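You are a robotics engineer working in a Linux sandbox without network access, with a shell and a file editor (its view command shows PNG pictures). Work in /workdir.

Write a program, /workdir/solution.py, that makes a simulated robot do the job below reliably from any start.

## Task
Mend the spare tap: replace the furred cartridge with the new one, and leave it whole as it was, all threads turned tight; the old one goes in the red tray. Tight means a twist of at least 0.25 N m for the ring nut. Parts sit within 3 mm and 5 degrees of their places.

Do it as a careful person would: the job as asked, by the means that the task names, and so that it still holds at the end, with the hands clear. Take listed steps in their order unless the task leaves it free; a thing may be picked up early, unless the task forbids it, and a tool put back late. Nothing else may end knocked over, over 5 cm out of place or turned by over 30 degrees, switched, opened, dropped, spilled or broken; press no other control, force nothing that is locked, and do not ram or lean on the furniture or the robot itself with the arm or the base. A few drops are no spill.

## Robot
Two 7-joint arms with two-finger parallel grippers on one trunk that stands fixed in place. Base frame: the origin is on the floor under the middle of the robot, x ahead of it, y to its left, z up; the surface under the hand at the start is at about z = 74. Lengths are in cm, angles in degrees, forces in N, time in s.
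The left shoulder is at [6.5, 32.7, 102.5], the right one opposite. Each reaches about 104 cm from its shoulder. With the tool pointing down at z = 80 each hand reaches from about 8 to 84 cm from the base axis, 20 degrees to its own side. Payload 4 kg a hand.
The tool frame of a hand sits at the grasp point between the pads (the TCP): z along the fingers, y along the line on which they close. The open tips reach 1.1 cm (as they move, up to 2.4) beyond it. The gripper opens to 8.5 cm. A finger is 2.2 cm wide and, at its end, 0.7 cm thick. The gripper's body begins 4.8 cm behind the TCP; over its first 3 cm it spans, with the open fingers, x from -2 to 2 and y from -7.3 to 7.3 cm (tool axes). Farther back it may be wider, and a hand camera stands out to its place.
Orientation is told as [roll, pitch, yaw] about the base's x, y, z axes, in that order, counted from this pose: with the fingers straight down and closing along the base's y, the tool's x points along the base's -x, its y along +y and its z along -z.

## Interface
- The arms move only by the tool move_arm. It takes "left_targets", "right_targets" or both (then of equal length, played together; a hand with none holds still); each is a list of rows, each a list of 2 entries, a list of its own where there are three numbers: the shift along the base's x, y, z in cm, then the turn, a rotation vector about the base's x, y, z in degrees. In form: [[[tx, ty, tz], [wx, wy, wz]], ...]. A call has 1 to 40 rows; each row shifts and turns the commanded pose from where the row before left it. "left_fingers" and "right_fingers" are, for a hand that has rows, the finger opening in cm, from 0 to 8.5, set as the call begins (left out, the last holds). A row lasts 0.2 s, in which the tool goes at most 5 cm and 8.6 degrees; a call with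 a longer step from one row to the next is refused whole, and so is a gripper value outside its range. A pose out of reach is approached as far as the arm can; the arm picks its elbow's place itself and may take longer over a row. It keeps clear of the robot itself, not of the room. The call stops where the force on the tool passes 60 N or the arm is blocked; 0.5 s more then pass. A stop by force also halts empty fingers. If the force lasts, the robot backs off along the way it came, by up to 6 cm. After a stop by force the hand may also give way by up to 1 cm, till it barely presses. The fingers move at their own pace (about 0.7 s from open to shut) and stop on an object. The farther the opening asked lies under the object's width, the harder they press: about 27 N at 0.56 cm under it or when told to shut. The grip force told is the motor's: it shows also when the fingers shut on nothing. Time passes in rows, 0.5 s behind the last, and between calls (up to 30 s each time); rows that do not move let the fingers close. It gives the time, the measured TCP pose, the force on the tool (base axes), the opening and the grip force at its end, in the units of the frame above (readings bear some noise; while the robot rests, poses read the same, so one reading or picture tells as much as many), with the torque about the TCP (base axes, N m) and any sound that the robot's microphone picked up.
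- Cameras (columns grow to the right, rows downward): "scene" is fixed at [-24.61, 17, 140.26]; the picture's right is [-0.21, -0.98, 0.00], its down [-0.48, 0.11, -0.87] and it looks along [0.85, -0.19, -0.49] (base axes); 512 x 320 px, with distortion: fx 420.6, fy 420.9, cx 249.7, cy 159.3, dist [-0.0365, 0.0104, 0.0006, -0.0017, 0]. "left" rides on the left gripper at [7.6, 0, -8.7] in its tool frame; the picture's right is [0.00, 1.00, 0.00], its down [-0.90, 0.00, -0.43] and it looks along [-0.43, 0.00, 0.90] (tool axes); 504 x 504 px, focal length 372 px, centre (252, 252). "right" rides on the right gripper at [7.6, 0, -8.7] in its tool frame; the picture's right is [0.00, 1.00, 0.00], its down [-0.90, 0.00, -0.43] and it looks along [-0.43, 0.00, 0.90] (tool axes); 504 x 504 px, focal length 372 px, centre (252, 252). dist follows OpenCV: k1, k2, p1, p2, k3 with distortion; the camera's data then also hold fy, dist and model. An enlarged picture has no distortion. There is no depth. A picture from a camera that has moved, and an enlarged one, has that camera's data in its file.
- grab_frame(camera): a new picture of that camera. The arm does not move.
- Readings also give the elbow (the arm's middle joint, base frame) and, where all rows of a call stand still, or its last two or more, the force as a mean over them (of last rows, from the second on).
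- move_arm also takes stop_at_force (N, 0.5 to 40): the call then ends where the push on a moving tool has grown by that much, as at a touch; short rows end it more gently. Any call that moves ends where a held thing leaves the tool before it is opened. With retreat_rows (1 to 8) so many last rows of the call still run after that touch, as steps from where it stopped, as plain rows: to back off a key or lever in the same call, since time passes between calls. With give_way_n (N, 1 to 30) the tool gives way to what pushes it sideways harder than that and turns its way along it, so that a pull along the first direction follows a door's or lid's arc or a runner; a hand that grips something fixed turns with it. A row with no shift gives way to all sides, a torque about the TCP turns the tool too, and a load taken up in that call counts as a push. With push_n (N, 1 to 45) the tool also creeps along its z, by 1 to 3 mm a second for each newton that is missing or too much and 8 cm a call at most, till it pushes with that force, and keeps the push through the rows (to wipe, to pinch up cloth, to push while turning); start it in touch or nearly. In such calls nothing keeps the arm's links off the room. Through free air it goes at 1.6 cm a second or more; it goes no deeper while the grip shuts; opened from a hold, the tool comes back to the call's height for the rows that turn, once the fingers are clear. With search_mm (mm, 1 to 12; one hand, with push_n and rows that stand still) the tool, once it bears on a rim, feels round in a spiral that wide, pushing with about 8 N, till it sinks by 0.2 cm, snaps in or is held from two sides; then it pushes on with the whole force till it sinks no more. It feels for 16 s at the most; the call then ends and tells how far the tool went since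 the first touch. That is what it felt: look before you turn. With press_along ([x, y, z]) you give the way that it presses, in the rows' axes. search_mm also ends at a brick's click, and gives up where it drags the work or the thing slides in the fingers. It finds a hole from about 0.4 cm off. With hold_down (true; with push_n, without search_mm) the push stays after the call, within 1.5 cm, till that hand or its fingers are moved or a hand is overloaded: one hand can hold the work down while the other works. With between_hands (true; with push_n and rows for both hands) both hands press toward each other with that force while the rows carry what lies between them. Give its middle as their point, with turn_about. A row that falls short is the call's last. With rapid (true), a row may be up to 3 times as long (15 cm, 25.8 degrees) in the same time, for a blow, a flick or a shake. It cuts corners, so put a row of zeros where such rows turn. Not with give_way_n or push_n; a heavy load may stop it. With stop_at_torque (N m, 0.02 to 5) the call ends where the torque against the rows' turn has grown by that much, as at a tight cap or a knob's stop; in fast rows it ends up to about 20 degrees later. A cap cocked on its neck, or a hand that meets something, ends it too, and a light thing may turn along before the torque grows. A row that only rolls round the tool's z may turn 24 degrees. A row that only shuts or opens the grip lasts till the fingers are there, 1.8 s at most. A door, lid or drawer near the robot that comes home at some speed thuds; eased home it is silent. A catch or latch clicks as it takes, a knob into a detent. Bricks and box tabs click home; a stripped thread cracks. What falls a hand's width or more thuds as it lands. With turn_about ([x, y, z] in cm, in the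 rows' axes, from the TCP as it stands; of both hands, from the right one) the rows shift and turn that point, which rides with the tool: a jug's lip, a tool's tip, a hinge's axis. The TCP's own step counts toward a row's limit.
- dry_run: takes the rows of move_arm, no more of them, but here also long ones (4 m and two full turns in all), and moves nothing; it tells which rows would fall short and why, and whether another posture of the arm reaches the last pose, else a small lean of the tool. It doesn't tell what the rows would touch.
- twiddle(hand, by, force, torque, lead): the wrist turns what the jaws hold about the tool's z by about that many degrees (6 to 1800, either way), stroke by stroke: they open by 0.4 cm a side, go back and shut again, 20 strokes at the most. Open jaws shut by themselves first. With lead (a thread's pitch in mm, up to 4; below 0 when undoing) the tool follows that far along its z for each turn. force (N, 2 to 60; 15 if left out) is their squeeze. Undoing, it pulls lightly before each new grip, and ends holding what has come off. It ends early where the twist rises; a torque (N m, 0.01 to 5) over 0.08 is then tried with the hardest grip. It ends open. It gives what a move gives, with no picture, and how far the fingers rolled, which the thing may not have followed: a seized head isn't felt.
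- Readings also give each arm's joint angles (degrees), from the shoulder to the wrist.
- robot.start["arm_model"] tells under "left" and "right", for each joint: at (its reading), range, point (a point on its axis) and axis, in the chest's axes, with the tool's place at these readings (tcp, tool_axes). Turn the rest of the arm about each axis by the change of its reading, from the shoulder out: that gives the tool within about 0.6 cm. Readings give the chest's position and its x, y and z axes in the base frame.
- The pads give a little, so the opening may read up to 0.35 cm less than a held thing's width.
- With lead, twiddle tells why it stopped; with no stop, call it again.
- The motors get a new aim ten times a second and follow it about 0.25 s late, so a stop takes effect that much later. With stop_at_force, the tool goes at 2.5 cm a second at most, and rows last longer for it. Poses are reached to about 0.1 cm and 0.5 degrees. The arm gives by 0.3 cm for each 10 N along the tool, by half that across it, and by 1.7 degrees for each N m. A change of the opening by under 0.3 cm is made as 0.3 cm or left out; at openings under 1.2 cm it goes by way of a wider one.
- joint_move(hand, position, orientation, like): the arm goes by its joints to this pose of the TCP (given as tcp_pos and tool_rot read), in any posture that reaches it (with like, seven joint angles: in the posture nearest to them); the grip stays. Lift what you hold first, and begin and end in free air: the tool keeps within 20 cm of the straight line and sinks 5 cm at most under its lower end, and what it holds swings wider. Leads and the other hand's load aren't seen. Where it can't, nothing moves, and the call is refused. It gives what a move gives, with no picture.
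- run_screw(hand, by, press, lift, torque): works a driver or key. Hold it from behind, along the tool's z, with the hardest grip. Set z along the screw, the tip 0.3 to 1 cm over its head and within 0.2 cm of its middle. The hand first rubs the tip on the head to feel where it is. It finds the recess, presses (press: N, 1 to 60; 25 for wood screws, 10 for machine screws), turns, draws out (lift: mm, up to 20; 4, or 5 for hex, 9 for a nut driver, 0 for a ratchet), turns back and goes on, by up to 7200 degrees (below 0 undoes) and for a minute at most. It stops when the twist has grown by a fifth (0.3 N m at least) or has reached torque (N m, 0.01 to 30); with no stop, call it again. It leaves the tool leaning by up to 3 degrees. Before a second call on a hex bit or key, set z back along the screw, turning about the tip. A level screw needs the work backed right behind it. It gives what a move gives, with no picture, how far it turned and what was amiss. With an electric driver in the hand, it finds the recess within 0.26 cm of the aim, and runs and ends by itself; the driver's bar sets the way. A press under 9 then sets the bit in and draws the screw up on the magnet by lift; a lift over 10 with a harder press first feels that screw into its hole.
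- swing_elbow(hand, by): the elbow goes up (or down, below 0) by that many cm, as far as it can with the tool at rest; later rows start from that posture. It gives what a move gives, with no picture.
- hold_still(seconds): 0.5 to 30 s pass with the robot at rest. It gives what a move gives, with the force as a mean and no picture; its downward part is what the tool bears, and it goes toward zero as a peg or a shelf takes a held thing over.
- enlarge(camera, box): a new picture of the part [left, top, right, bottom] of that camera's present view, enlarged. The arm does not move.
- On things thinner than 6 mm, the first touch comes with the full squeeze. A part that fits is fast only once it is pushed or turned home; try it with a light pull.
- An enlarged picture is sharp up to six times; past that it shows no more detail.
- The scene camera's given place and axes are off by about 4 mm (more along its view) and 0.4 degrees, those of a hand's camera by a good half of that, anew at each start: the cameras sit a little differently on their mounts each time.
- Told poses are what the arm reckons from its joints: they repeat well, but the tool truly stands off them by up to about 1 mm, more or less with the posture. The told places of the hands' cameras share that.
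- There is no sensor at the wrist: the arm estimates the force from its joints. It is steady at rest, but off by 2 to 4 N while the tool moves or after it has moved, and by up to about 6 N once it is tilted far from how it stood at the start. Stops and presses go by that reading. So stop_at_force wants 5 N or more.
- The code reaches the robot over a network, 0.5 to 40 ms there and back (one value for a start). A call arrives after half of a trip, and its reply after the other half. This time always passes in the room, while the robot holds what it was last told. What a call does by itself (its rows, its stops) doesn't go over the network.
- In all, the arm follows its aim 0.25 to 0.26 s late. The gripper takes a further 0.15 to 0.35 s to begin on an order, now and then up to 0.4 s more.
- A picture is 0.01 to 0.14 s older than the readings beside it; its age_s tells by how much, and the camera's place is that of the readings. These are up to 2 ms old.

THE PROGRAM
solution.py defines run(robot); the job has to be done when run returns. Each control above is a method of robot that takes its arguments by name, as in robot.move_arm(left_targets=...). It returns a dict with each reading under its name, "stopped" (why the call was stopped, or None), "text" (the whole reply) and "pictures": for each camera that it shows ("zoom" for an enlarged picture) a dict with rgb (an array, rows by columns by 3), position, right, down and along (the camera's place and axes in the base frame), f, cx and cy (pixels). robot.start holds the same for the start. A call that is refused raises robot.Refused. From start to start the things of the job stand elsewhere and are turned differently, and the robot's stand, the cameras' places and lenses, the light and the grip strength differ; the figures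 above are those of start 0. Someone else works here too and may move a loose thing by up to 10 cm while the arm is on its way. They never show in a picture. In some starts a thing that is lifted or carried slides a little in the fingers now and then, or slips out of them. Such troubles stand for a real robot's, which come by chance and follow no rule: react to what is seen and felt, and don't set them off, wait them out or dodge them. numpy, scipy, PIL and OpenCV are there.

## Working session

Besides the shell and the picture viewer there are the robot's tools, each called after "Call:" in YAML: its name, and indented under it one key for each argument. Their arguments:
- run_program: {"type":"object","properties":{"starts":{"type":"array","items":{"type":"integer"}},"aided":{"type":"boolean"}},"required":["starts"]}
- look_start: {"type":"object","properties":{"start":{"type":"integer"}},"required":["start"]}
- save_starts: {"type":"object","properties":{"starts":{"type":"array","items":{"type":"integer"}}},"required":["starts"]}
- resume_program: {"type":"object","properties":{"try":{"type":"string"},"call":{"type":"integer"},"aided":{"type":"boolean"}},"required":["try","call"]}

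Start 0 reads:
t: 0.0
left_tcp_pos: [38.01, 25.93, 111.67]
left_tool_rot: [0.0, -0.1, 0.0]
left_wrist_force: [0.0, 0.0, 0.0]
left_moment: [0.0, 0.0, 0.0]
left_finger_gap: 8.53
left_gripper_force: 0.1
left_joint angles: [122.1, -29.8, 73.1, 93.2, 28.6, 95.4, 131.6]
left_elbow: [17.72, 49.71, 139.31]
right_tcp_pos: [36.93, -7.18, 114.75]
right_tool_rot: [0.0, 0.0, 0.0]
right_wrist_force: [0.0, 0.0, 0.0]
right_moment: [0.0, 0.0, 0.0]
right_finger_gap: 8.53
right_gripper_force: 0.1
right_joint angles: [38.5, 12.3, -1.5, 73.9, 0.3, 93.8, 140.0]
right_elbow: [13.29, -27.9, 143.62]
chest position: [0.0, 0.01, 102.49]
chest axes: [[1.0, -0.0002, 0.0], [0.0002, 1.0, 0.0], [0.0, 0.0, 1.0]]
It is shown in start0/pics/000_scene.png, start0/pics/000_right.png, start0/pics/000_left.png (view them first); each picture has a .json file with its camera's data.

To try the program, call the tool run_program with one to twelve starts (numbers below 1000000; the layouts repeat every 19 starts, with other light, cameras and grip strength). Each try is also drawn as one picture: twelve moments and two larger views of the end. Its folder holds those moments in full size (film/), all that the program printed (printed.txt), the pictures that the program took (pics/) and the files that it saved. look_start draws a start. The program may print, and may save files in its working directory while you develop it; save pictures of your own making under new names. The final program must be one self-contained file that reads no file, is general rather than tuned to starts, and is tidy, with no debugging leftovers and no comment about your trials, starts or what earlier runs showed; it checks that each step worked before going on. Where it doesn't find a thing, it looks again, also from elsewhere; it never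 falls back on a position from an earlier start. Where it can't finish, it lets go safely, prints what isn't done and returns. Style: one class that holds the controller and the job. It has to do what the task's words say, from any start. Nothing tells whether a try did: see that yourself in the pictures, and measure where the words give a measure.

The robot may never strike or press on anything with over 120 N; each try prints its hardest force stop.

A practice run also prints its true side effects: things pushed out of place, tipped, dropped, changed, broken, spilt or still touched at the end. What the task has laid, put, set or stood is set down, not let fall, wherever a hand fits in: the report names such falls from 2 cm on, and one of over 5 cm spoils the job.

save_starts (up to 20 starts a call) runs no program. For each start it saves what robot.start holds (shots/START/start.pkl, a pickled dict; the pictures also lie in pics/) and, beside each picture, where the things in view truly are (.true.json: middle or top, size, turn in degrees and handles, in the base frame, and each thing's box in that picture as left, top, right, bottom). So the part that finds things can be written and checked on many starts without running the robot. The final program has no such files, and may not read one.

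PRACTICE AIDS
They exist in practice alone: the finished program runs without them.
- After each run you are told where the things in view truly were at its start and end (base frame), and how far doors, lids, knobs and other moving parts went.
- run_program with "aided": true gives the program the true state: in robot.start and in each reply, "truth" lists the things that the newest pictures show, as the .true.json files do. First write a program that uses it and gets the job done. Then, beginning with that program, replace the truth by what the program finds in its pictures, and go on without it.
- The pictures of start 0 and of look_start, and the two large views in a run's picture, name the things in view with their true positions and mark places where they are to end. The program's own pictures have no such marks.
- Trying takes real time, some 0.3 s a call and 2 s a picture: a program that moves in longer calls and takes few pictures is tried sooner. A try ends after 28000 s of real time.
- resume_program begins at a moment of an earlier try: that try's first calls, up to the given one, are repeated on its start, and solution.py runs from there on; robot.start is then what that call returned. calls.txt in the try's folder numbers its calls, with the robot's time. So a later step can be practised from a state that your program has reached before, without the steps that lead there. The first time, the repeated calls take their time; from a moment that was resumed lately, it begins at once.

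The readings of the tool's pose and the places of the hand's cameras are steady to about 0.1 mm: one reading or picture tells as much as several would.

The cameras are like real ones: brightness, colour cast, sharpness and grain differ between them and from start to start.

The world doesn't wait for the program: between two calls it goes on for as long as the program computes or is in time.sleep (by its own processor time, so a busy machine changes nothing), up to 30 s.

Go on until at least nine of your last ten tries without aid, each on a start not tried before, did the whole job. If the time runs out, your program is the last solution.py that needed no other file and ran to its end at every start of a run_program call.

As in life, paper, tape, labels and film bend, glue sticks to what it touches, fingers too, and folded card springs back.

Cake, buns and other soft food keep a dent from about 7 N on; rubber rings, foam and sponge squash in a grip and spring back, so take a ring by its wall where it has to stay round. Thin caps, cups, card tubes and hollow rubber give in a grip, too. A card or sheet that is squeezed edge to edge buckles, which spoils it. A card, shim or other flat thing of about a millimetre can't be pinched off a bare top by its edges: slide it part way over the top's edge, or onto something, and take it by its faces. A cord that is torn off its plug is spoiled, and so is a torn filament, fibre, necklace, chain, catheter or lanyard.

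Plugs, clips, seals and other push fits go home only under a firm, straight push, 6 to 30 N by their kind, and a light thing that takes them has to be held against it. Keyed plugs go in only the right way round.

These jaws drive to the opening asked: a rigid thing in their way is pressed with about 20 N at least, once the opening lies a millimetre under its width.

```bash
cd /workdir; ls -laR . | head -50; cat start0/pics/*.json; nproc; free -g; python3 -c "import cv2, scipy, numpy; print(cv2.__version__, scipy.__version__, numpy.__version__)"
```

```text
.:
total 16
drwxr-xr-x  4 agent agent 4096 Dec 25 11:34 .
drwxr-xr-x 22 root  root  4096 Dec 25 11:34 ..
drwxr-xr-x  2 agent agent 4096 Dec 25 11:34 pics
drwxr-xr-x  3 agent agent 4096 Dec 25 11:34 start0

./pics:
total 8
drwxr-xr-x 2 agent agent 4096 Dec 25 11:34 .
drwxr-xr-x 4 agent agent 4096 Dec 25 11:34 ..

./start0:
total 12
drwxr-xr-x 3 agent agent 4096 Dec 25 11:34 .
drwxr-xr-x 4 agent agent 4096 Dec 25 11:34 ..
drwxr-xr-x 2 agent agent 4096 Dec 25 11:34 pics

./start0/pics:
total 908
drwxr-xr-x 2 agent agent   4096 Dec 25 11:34 .
drwxr-xr-x 3 agent agent   4096 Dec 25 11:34 ..
-rw-r--r-- 1 agent agent    195 Jan  1  1970 000_left.json
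-rw-r--r-- 1 agent agent 392078 Jan  1  1970 000_left.png
-rw-r--r-- 1 agent agent    187 Jan  1  1970 000_right.json
-rw-r--r-- 1 agent agent 299688 Jan  1  1970 000_right.png
-rw-r--r-- 1 agent agent    276 Jan  1  1970 000_scene.json
-rw-r--r-- 1 agent agent 208937 Jan  1  1970 000_scene.png
{"position": [30.49, 25.99, 120.42], "right": [-0.0013, 1.0, -0.0022], "down": [0.9022, 0.0021, 0.4312], "along": [0.4312, -0.0014, -0.9022], "f": 372.1, "cx": 252.0, "cy": 252.0, "age_s": 0.054}{"position": [29.45, -7.11, 123.39], "right": [-0.0, 1.0, -0.0012], "down": [0.9028, 0.0006, 0.43], "along": [0.43, -0.001, -0.9028], "f": 372.1, "cx": 252.0, "cy": 252.0, "age_s": 0.023}{"position": [-24.61, 17.0, 140.26], "right": [-0.2138, -0.9769, 0.0], "down": [-0.4828, 0.1057, -0.8693], "along": [0.8492, -0.1859, -0.4942], "f": 420.6, "cx": 249.7, "cy": 159.3, "fy": 420.9, "dist": [-0.0365, 0.0104, 0.0006, -0.0017, 0], "model": "radial", "age_s": 0.044}2
               total        used        free      shared  buff/cache   available
Mem:               3           0           3           0           0           3
Swap:              0           0           0
4.12.0 1.16.1 2.3.5
```

View /workdir/start0/pics/000_scene.png

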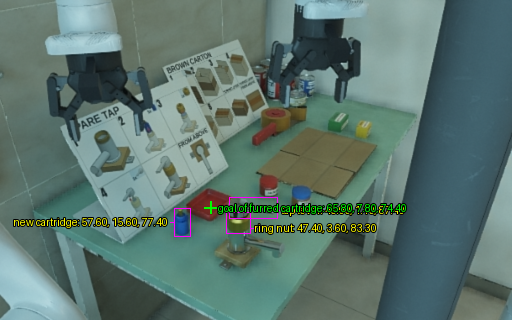

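View /workdir/start0/pics/000_right.png

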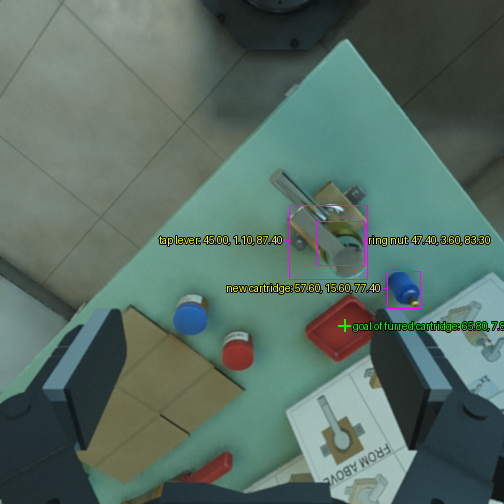

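View /workdir/start0/pics/000_left.png

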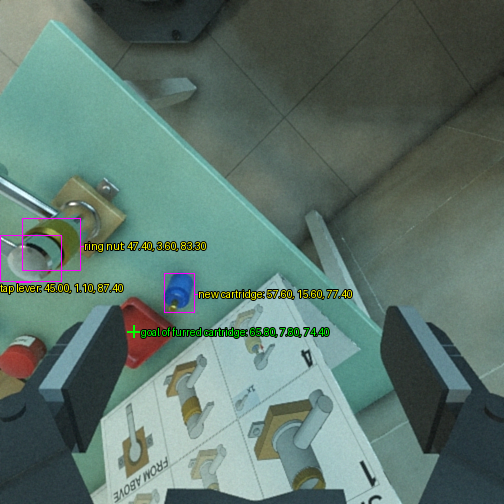

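Call:
save_starts:
  starts: [0,1,2,3,4,5,6,7,8,9,10,11,12,13,14,15,16,17,18]

```text
shots/0: start.pkl, pics/000_scene.true.json, pics/000_right.true.json, pics/000_left.true.json
shots/1: start.pkl, pics/000_scene.true.json, pics/000_right.true.json, pics/000_left.true.json
shots/2: start.pkl, pics/000_scene.true.json, pics/000_right.true.json, pics/000_left.true.json
shots/3: start.pkl, pics/000_scene.true.json, pics/000_right.true.json, pics/000_left.true.json
shots/4: start.pkl, pics/000_scene.true.json, pics/000_right.true.json, pics/000_left.true.json
shots/5: start.pkl, pics/000_scene.true.json, pics/000_right.true.json, pics/000_left.true.json
shots/6: start.pkl, pics/000_scene.true.json, pics/000_right.true.json, pics/000_left.true.json
shots/7: start.pkl, pics/000_scene.true.json, pics/000_right.true.json, pics/000_left.true.json
shots/8: start.pkl, pics/000_scene.true.json, pics/000_right.true.json, pics/000_left.true.json
shots/9: start.pkl, pics/000_scene.true.json, pics/000_right.true.json, pics/000_left.true.json
shots/10: start.pkl, pics/000_scene.true.json, pics/000_right.true.json, pics/000_left.true.json
shots/11: start.pkl, pics/000_scene.true.json, pics/000_right.true.json, pics/000_left.true.json
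shots/12: start.pkl, pics/000_scene.true.json, pics/000_right.true.json, pics/000_left.true.json
shots/13: start.pkl, pics/000_scene.true.json, pics/000_right.true.json, pics/000_left.true.json
shots/14: start.pkl, pics/000_scene.true.json, pics/000_right.true.json, pics/000_left.true.json
shots/15: start.pkl, pics/000_scene.true.json, pics/000_right.true.json, pics/000_left.true.json
shots/16: start.pkl, pics/000_scene.true.json, pics/000_right.true.json, pics/000_left.true.json
shots/17: start.pkl, pics/000_scene.true.json, pics/000_right.true.json, pics/000_left.true.json
shots/18: start.pkl, pics/000_scene.true.json, pics/000_right.true.json, pics/000_left.true.json
```

```bash
cd /workdir; ls -R shots/0; cat shots/0/pics/*.true.json; python3 -c "
import pickle
s=pickle.load(open('shots/0/start.pkl','rb'))
for k,v in s.items():
    if k=='pictures':
        for c,p in v.items(): print(c,{a:(b if a!='rgb' else b.shape) for a,b in p.items()})
    else: print(k,repr(v))
"
```

```text
shots/0:
pics
start.pkl

shots/0/pics:
000_left.json
000_left.png
000_left.true.json
000_right.json
000_right.png
000_right.true.json
000_scene.json
000_scene.png
000_scene.true.json
{"time_s": 0.0, "things": [{"name": "new cartridge", "centre": [57.6, 15.6, 77.4], "size": [3.5, 3.5, 6.8], "yaw": -46.0, "tilt": 0, "foot_top_z": [74.0, 80.8], "box": [164, 273, 194, 312]}, {"name": "ring nut", "centre": [47.4, 3.6, 83.3], "size": [5.1, 5.1, 3.3], "yaw": -45.0, "tilt": 0, "foot_top_z": [81.7, 85.0], "box": [22, 218, 80, 270]}, {"name": "tap lever", "centre": [45.0, 1.1, 87.4], "size": [4.2, 11.2, 4.1], "yaw": -45.0, "tilt": 0, "foot_top_z": [85.4, 89.5], "box": [0, 235, 61, 281]}, {"name": "red tray", "top": [65.8, 7.8, 74.4], "size": [9.4, 7.9], "yaw": -45.0}]}{"time_s": 0.0, "things": [{"name":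 "new cartridge", "centre": [57.6, 15.6, 77.4], "size": [3.5, 3.5, 6.8], "yaw": -46.0, "tilt": 0, "foot_top_z": [74.0, 80.8], "box": [387, 271, 420, 308]}, {"name": "ring nut", "centre": [47.4, 3.6, 83.3], "size": [5.1, 5.1, 3.3], "yaw": -45.0, "tilt": 0, "foot_top_z": [81.7, 85.0], "box": [317, 221, 364, 265]}, {"name": "tap lever", "centre": [45.0, 1.1, 87.4], "size": [4.2, 11.2, 4.1], "yaw": -45.0, "tilt": 0, "foot_top_z": [85.4, 89.5], "box": [289, 205, 367, 279]}, {"name": "red tray", "top": [65.8, 7.8, 74.4], "size": [9.4, 7.9], "yaw": -45.0}]}{"time_s": 0.0, "things": [{"name": "new cartridge", "centre": [57.6, 15.6, 77.4], "size": [3.5, 3.5, 6.8], "yaw": -46.0, "tilt": 0, "foot_top_z": [74.0, 80.8], "box": [174, 208, 190, 236]}, {"name": "ring nut", "centre": [47.4, 3.6, 83.3], "size": [5.1, 5.1, 3.3], "yaw": -45.0, "tilt": 0, "foot_top_z": [81.7, 85.0], "box": [226, 212, 250, 233]}, {"name": "tap lever", "centre": [45.0, 1.1, 87.4], "size": [4.2, 11.2, 4.1], "yaw": -45.0, "tilt": 0, "foot_top_z": [85.4, 89.5], "box": [229, 197, 277, 218]}, {"name": "red tray", "top": [65.8, 7.8, 74.4], "size": [9.4, 7.9], "yaw": -45.0}]}stopped None
text 't: 0.0\nleft_tcp_pos: [38.01, 25.93, 111.67]\nleft_tool_rot: [0.0, -0.1, 0.0]\nleft_wrist_force: [0.0, 0.0, 0.0]\nleft_moment: [0.0, 0.0, 0.0]\nleft_finger_gap: 8.53\nleft_gripper_force: 0.1\nleft_joint angles: [122.1, -29.8, 73.1, 93.2, 28.6, 95.4, 131.6]\nleft_elbow: [17.72, 49.71, 139.31]\nright_tcp_pos: [36.93, -7.18, 114.75]\nright_tool_rot: [0.0, 0.0, 0.0]\nright_wrist_force: [0.0, 0.0, 0.0]\nright_moment: [0.0, 0.0, 0.0]\nright_finger_gap: 8.53\nright_gripper_force: 0.1\nright_joint angles: [38.5, 12.3, -1.5, 73.9, 0.3, 93.8, 140.0]\nright_elbow: [13.29, -27.9, 143.62]\nchest position: [0.0, 0.01, 102.49]\nchest axes: [[1.0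, -0.0002, 0.0], [0.0002, 1.0, 0.0], [0.0, 0.0, 1.0]]'
t 0.0
left_tcp_pos [38.01, 25.93, 111.67]
left_tool_rot [0.0, -0.1, 0.0]
left_wrist_force [0.0, 0.0, 0.0]
left_moment [0.0, 0.0, 0.0]
left_finger_gap 8.53
left_gripper_force 0.1
left_joint angles [122.1, -29.8, 73.1, 93.2, 28.6, 95.4, 131.6]
left_elbow [17.72, 49.71, 139.31]
right_tcp_pos [36.93, -7.18, 114.75]
right_tool_rot [0.0, 0.0, 0.0]
right_wrist_force [0.0, 0.0, 0.0]
right_moment [0.0, 0.0, 0.0]
right_finger_gap 8.53
right_gripper_force 0.1
right_joint angles [38.5, 12.3, -1.5, 73.9, 0.3, 93.8, 140.0]
right_elbow [13.29, -27.9, 143.62]
chest position [0.0, 0.01, 102.49]
chest axes [[1.0, -0.0002, 0.0], [0.0002, 1.0, 0.0], [0.0, 0.0, 1.0]]
scene {'position': array([-24.61,  17.  , 140.26]), 'right': array([-0.2138, -0.9769,  0.    ]), 'down': array([-0.4828,  0.1057, -0.8693]), 'along': array([ 0.8492, -0.1859, -0.4942]), 'f': 420.6, 'cx': 249.7, 'cy': 159.3, 'fy': 420.9, 'dist': array([-0.0365,  0.0104,  0.0006, -0.0017,  0.    ]), 'model': 'radial', 'age_s': 0.044, 'rgb': (320, 512, 3)}
right {'position': array([ 29.45,  -7.11, 123.39]), 'right': array([-0.    ,  1.    , -0.0012]), 'down': array([9.028e-01, 6.000e-04, 4.300e-01]), 'along': array([ 0.43  , -0.001 , -0.9028]), 'f': 372.1, 'cx': 252.0, 'cy': 252.0, 'age_s': 0.023, 'rgb': (504, 504, 3)}
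left {'position': array([ 30.49,  25.99, 120.42]), 'right': array([-0.0013,  1.    , -0.0022]), 'down': array([0.9022, 0.0021, 0.4312]), 'along': array([ 0.4312, -0.0014, -0.9022]), 'f': 372.1, 'cx': 252.0, 'cy': 252.0, 'age_s': 0.054, 'rgb': (504, 504, 3)}
arm_model {'left': {'at': [122.11, -29.79, 73.09, 93.19, 28.56, 95.44, 131.56], 'range': [[-175.0, 175.0], [-126.0, 126.0], [-175.0, 175.0], [2.0, 145.0], [-175.0, 175.0], [-117.0, 117.0], [-175.0, 175.0]], 'point': [[6.0, 33.0, -12.84], [6.46, 32.71, 0.0], [12.55, 41.23, 18.26], [17.67, 49.73, 36.82], [31.0, 33.86, 39.12], [37.98, 25.96, 40.14], [37.99, 25.94, 23.39]], 'axis': [[0.0, 0.0, -1.0], [0.8471, -0.5315, 0.0], [0.264, 0.4208, 0.8679], [0.6877, 0.5488, -0.4753], [0.6605, -0.7447, 0.0959], [0.7481, 0.6636, 0.0007], [0.0013, -0.0004, -1.0]], 'slides': [False, False, False, False, False, False, False], 'tcp': [38.01, 25.94, 9.19], 'tool_axes': [[-1.0, -0.0003, -0.0013], [-0.0003, 1.0, -0.0004], [0.0013, -0.0004, -1.0]]}, 'right': {'at': [38.55, 12.28, -1.51, 73.9, 0.3, 93.81, 139.96], 'range': [[-175.0, 175.0], [-126.0, 126.0], [-175.0, 175.0], [2.0, 145.0], [-175.0, 175.0], [-117.0, 117.0], [-175.0, 175.0]], 'point': [[6.0, -33.0, -12.84], [6.34, -33.42, 0.0], [10.23, -31.13, 20.56], [13.32, -27.85, 41.12], [28.85, -14.0, 42.51], [36.93, -7.19, 43.22], [36.92, -7.17, 26.47]], 'axis': [[0.0, 0.0, 1.0], [-0.6232, 0.7821, 0.0], [-0.1664, -0.1326, -0.9771], [-0.6431, 0.7658, 0.0056], [-0.7643, -0.6414, -0.0667], [-0.6428, 0.766, 0.0003], [0.0, -0.0004, 1.0]], 'slides': [False, False, False, False, False, False, False], 'tcp': [36.92, -7.16, 12.27], 'tool_axes': [[-1.0, 0.0006, 0.0], [0.0006, 1.0, 0.0004], [0.0, 0.0004, -1.0]]}}
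```

```bash
cd /workdir; mkdir -p tmp; python3 -c "
import pickle,numpy as np,cv2
ims=[]
for i in range(19):
    s=pickle.load(open(f'shots/{i}/start.pkl','rb'))
    im=s['pictures']['scene']['rgb'].copy()
    cv2.putText(im,str(i),(5,20),0,0.7,(255,255,0),2)
    ims.append(im)
ims.append(ims[0]*0)
for k in range(2):
    g=ims[k*10:k*10+10]
    g+= [ims[0]*0]*2
    M=np.vstack([np.hstack(g[r*3:r*3+3]) for r in range(4)])
    cv2.imwrite(f'tmp/scenes{k}.png',M[...,::-1])
"
```

```text
(no output)
```

View /workdir/tmp/scenes0.png

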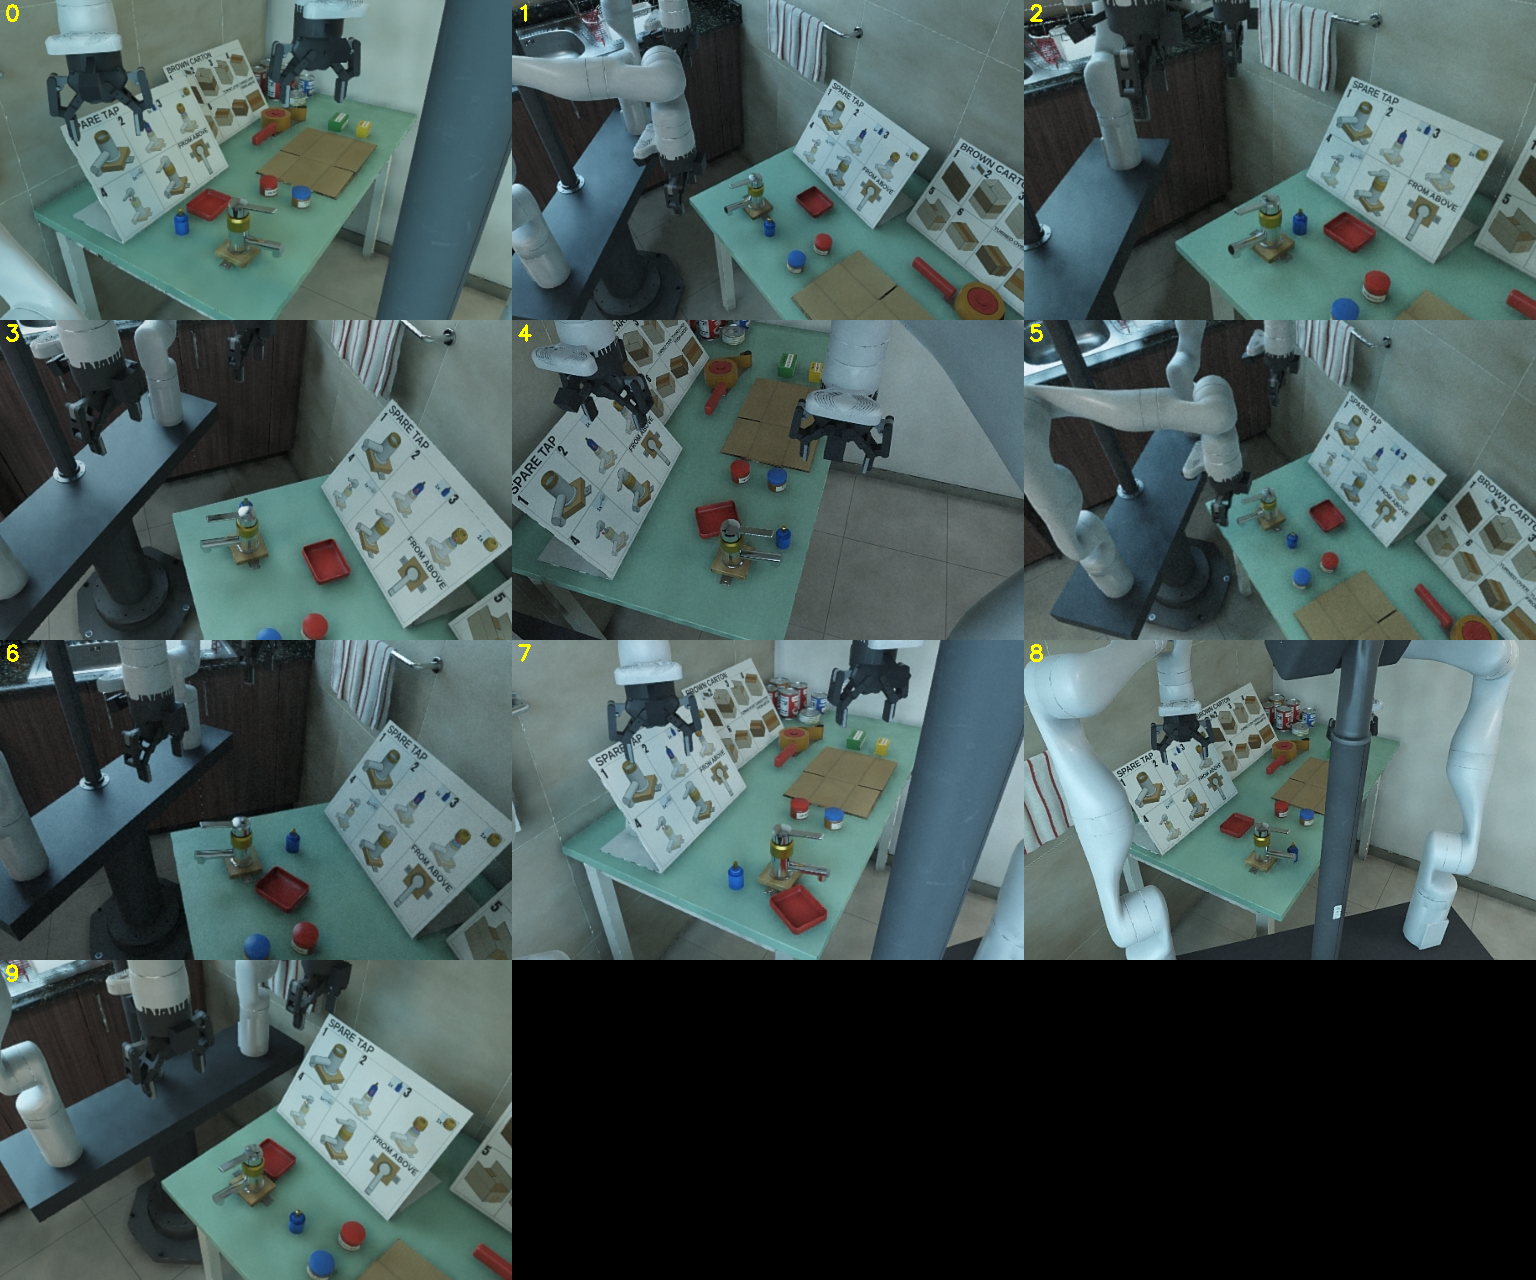

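View /workdir/tmp/scenes1.png

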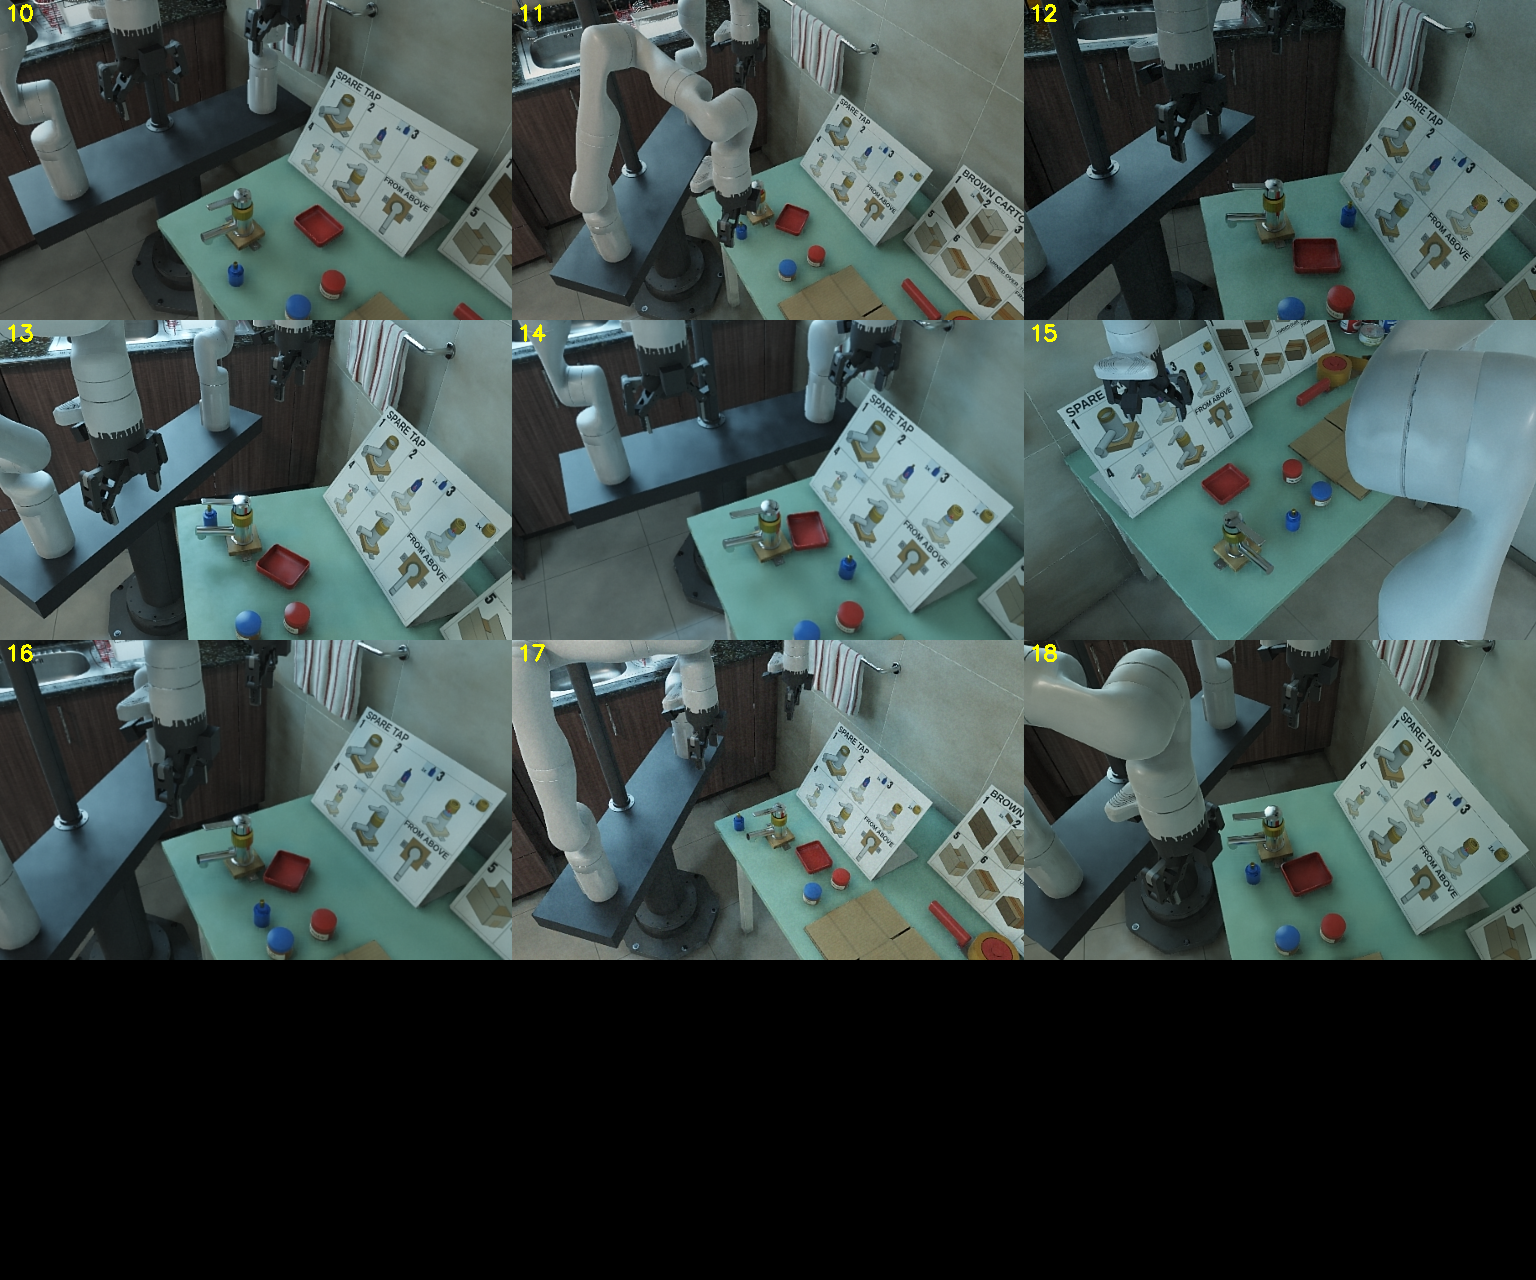

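```bash
cd /workdir; python3 -c "
import json,pickle
for i in range(19):
    d={}
    for c in ['scene','left','right']:
        for t in json.load(open(f'shots/{i}/pics/000_{c}.true.json'))['things']:
            d.setdefault(t['name'],[t,''])[1]+=c[0]
    s=pickle.load(open(f'shots/{i}/start.pkl','rb'))
    print(i,s['left_tcp_pos'],s['right_tcp_pos'],s['left_tool_rot'],s['right_tool_rot'],s['chest position'], s['scene']['position'])
    for n,(t,c) in d.items(): print('   ',n,t.get('centre',t.get('top')),t['size'],t['yaw'],t.get('foot_top_z'),c)
"
```

```text
Traceback (most recent call last):
  File "<string>", line 9, in <module>
    print(i,s['left_tcp_pos'],s['right_tcp_pos'],s['left_tool_rot'],s['right_tool_rot'],s['chest position'], s['scene']['position'])
                                                                                                             ~^^^^^^^^^
KeyError: 'scene'
```

```bash
cd /workdir; python3 -c "
import json,pickle
for i in range(19):
    d={}
    for c in ['scene','left','right']:
        for t in json.load(open(f'shots/{i}/pics/000_{c}.true.json'))['things']:
            d.setdefault(t['name'],[t,''])[1]+=c[0]
    s=pickle.load(open(f'shots/{i}/start.pkl','rb'))
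    print(i,s['left_tcp_pos'],s['right_tcp_pos'],s['left_tool_rot'],s['right_tool_rot'],s['chest position'], s['pictures']['scene']['position'])
    for n,(t,c) in d.items(): print('   ',n,t.get('centre',t.get('top')),t['size'],t['yaw'],t.get('foot_top_z'),c)
print(s.keys())
"
```

```text
0 [38.01, 25.93, 111.67] [36.93, -7.18, 114.75] [0.0, -0.1, 0.0] [0.0, 0.0, 0.0] [0.0, 0.01, 102.49] [-24.61  17.   140.26]
    new cartridge [57.6, 15.6, 77.4] [3.5, 3.5, 6.8] -46.0 [74.0, 80.8] slr
    ring nut [47.4, 3.6, 83.3] [5.1, 5.1, 3.3] -45.0 [81.7, 85.0] slr
    tap lever [45.0, 1.1, 87.4] [4.2, 11.2, 4.1] -45.0 [85.4, 89.5] slr
    red tray [65.8, 7.8, 74.4] [9.4, 7.9] -45.0 None slr
1 [36.14, 10.37, 115.45] [47.01, -27.22, 108.09] [0.0, 0.0, 0.0] [0.0, 0.0, 0.0] [0.0, 0.01, 102.49] [ 73.34 -86.21 177.58]
    new cartridge [63.8, -9.2, 77.4] [3.5, 3.5, 6.8] -176.0 [74.0, 80.8] slr
    ring nut [58.1, 0.1, 83.3] [5.1, 5.1, 3.3] -45.0 [81.7, 85.0] slr
    tap lever [55.6, -2.4, 87.4] [4.2, 11.2, 4.1] -45.0 [85.4, 89.5] slr
    red tray [76.4, 4.3, 74.4] [9.4, 7.9] -45.0 None slr
    blue caramel jar [72.9, -19.7, 76.2] [5.1, 5.1, 4.3] -45.0 [74.0, 78.3] slr
2 [42.6, 17.42, 110.67] [34.58, -14.82, 117.89] [0.0, 0.0, 0.0] [0.0, 0.0, 0.0] [0.01, -0.01, 102.48] [ 54.61 -69.51 144.07]
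    new cartridge [57.7, 5.3, 77.4] [3.5, 3.5, 6.8] 125.0 [74.0, 80.8] slr
    ring nut [51.0, 0.1, 83.3] [5.1, 5.1, 3.3] -45.0 [81.7, 85.0] slr
    tap lever [48.5, -2.4, 87.4] [4.2, 11.2, 4.1] -45.0 [85.4, 89.5] slr
    red tray [69.4, 4.3, 74.4] [9.4, 7.9] -45.0 None slr
3 [41.76, 19.29, 111.1] [34.88, -13.99, 115.93] [0.0, 0.0, 0.0] [0.0, 0.0, 0.1] [-0.0, 0.01, 102.49] [ 77.26 -50.91 160.41]
    new cartridge [46.2, 8.7, 77.4] [3.5, 3.5, 6.8] -157.0 [74.0, 80.8] slr
    ring nut [51.0, 0.1, 83.3] [5.1, 5.1, 3.3] -45.0 [81.7, 85.0] slr
    tap lever [48.5, -2.4, 87.4] [4.2, 11.2, 4.1] -45.0 [85.4, 89.5] slr
    red tray [69.4, 4.3, 74.4] [9.4, 7.9] -45.0 None slr
4 [41.24, 20.33, 112.07] [42.75, -16.89, 111.73] [0.1, 0.0, -0.2] [-0.1, 0.1, 0.1] [-0.0, -0.02, 102.46] [ -3.69 -18.58 158.49]
    new cartridge [48.8, -8.4, 77.4] [3.5, 3.5, 6.8] -16.0 [74.0, 80.8] slr
    ring nut [41.0, 1.1, 83.3] [5.1, 5.1, 3.3] 0.0 [81.7, 85.0] slr
    tap lever [41.0, -2.4, 87.4] [4.2, 11.2, 4.1] 0.0 [85.4, 89.5] slr
    red tray [50.1, 8.3, 74.4] [9.4, 7.9] 122.0 None ssllrr
    mixer tap leaflet [49.3, 35.5, 87.3] [42.0, 19.3, 26.5] 2.0 [74.0, 100.5] slr
    blue caramel jar [65.5, -2.4, 76.2] [5.1, 5.1, 4.3] 0.0 [74.0, 78.3] slr
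5 [43.34, 15.38, 114.1] [40.54, -21.69, 110.4] [0.0, 0.0, -0.1] [0.0, -0.1, 0.1] [-0.01, 0.0, 102.5] [ 64.17 -72.65 190.71]
    new cartridge [53.4, -8.0, 77.4] [3.5, 3.5, 6.8] -31.0 [74.0, 80.8] slr
    ring nut [43.9, 0.1, 83.3] [5.1, 5.1, 3.3] -45.0 [81.7, 85.0] slr
    tap lever [41.4, -2.4, 87.4] [4.2, 11.2, 4.1] -45.0 [85.4, 89.5] slr
    red tray [62.3, 4.3, 74.4] [9.4, 7.9] -45.0 None slr
    blue caramel jar [58.8, -19.7, 76.2] [5.1, 5.1, 4.3] -45.0 [74.0, 78.3] slr
    red jam jar [65.8, -12.7, 76.2] [5.1, 5.1, 4.3] -45.0 [74.0, 78.3] slr
    mixer tap leaflet [73.8, 18.8, 87.3] [42.0, 19.3, 26.5] -43.0 [74.0, 100.5] slr
6 [43.44, 15.12, 113.11] [41.84, -19.0, 107.8] [-0.1, -0.1, 0.0] [0.0, 0.0, 0.0] [-0.01, 0.0, 102.49] [ 85.84 -65.57 150.06]
    new cartridge [59.5, 3.6, 77.4] [3.5, 3.5, 6.8] -47.0 [74.0, 80.8] slr
    ring nut [51.0, -7.0, 83.3] [5.1, 5.1, 3.3] -45.0 [81.7, 85.0] slr
    tap lever [48.5, -9.5, 87.4] [4.2, 11.2, 4.1] -45.0 [85.4, 89.5] slr
    red tray [63.1, -10.0, 74.4] [9.4, 7.9] 169.0 None ssllrr
    blue caramel jar [65.8, -26.8, 76.2] [5.1, 5.1, 4.3] -45.0 [74.0, 78.3] slr
    red jam jar [72.9, -19.7, 76.2] [5.1, 5.1, 4.3] -45.0 [74.0, 78.3] slr
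7 [43.22, 15.67, 109.69] [40.77, -21.3, 112.3] [0.0, 0.0, 0.0] [0.0, 0.0, 0.0] [-0.01, -0.0, 102.47] [-22.44  17.07 140.9 ]
    new cartridge [44.5, 3.3, 77.4] [3.5, 3.5, 6.8] 16.0 [74.0, 80.8] slr
    ring nut [43.9, -7.0, 83.3] [5.1, 5.1, 3.3] -45.0 [81.7, 85.0] slr
    tap lever [41.4, -9.5, 87.4] [4.2, 11.2, 4.1] -45.0 [85.4, 89.5] slr
    red tray [33.0, -7.0, 74.4] [9.4, 7.9] -165.0 None ssllrr
    blue caramel jar [58.8, -26.8, 76.2] [5.1, 5.1, 4.3] -45.0 [74.0, 78.3] slr
    mixer tap leaflet [74.9, 11.8, 87.3] [42.0, 19.3, 26.5] -43.0 [74.0, 100.5] slrTraceback (most recent call last):
  File "<string>", line 10, in <module>
    for n,(t,c) in d.items(): print('   ',n,t.get('centre',t.get('top')),t['size'],t['yaw'],t.get('foot_top_z'),c)
                                                                         ~^^^^^^^^
KeyError: 'size'
```

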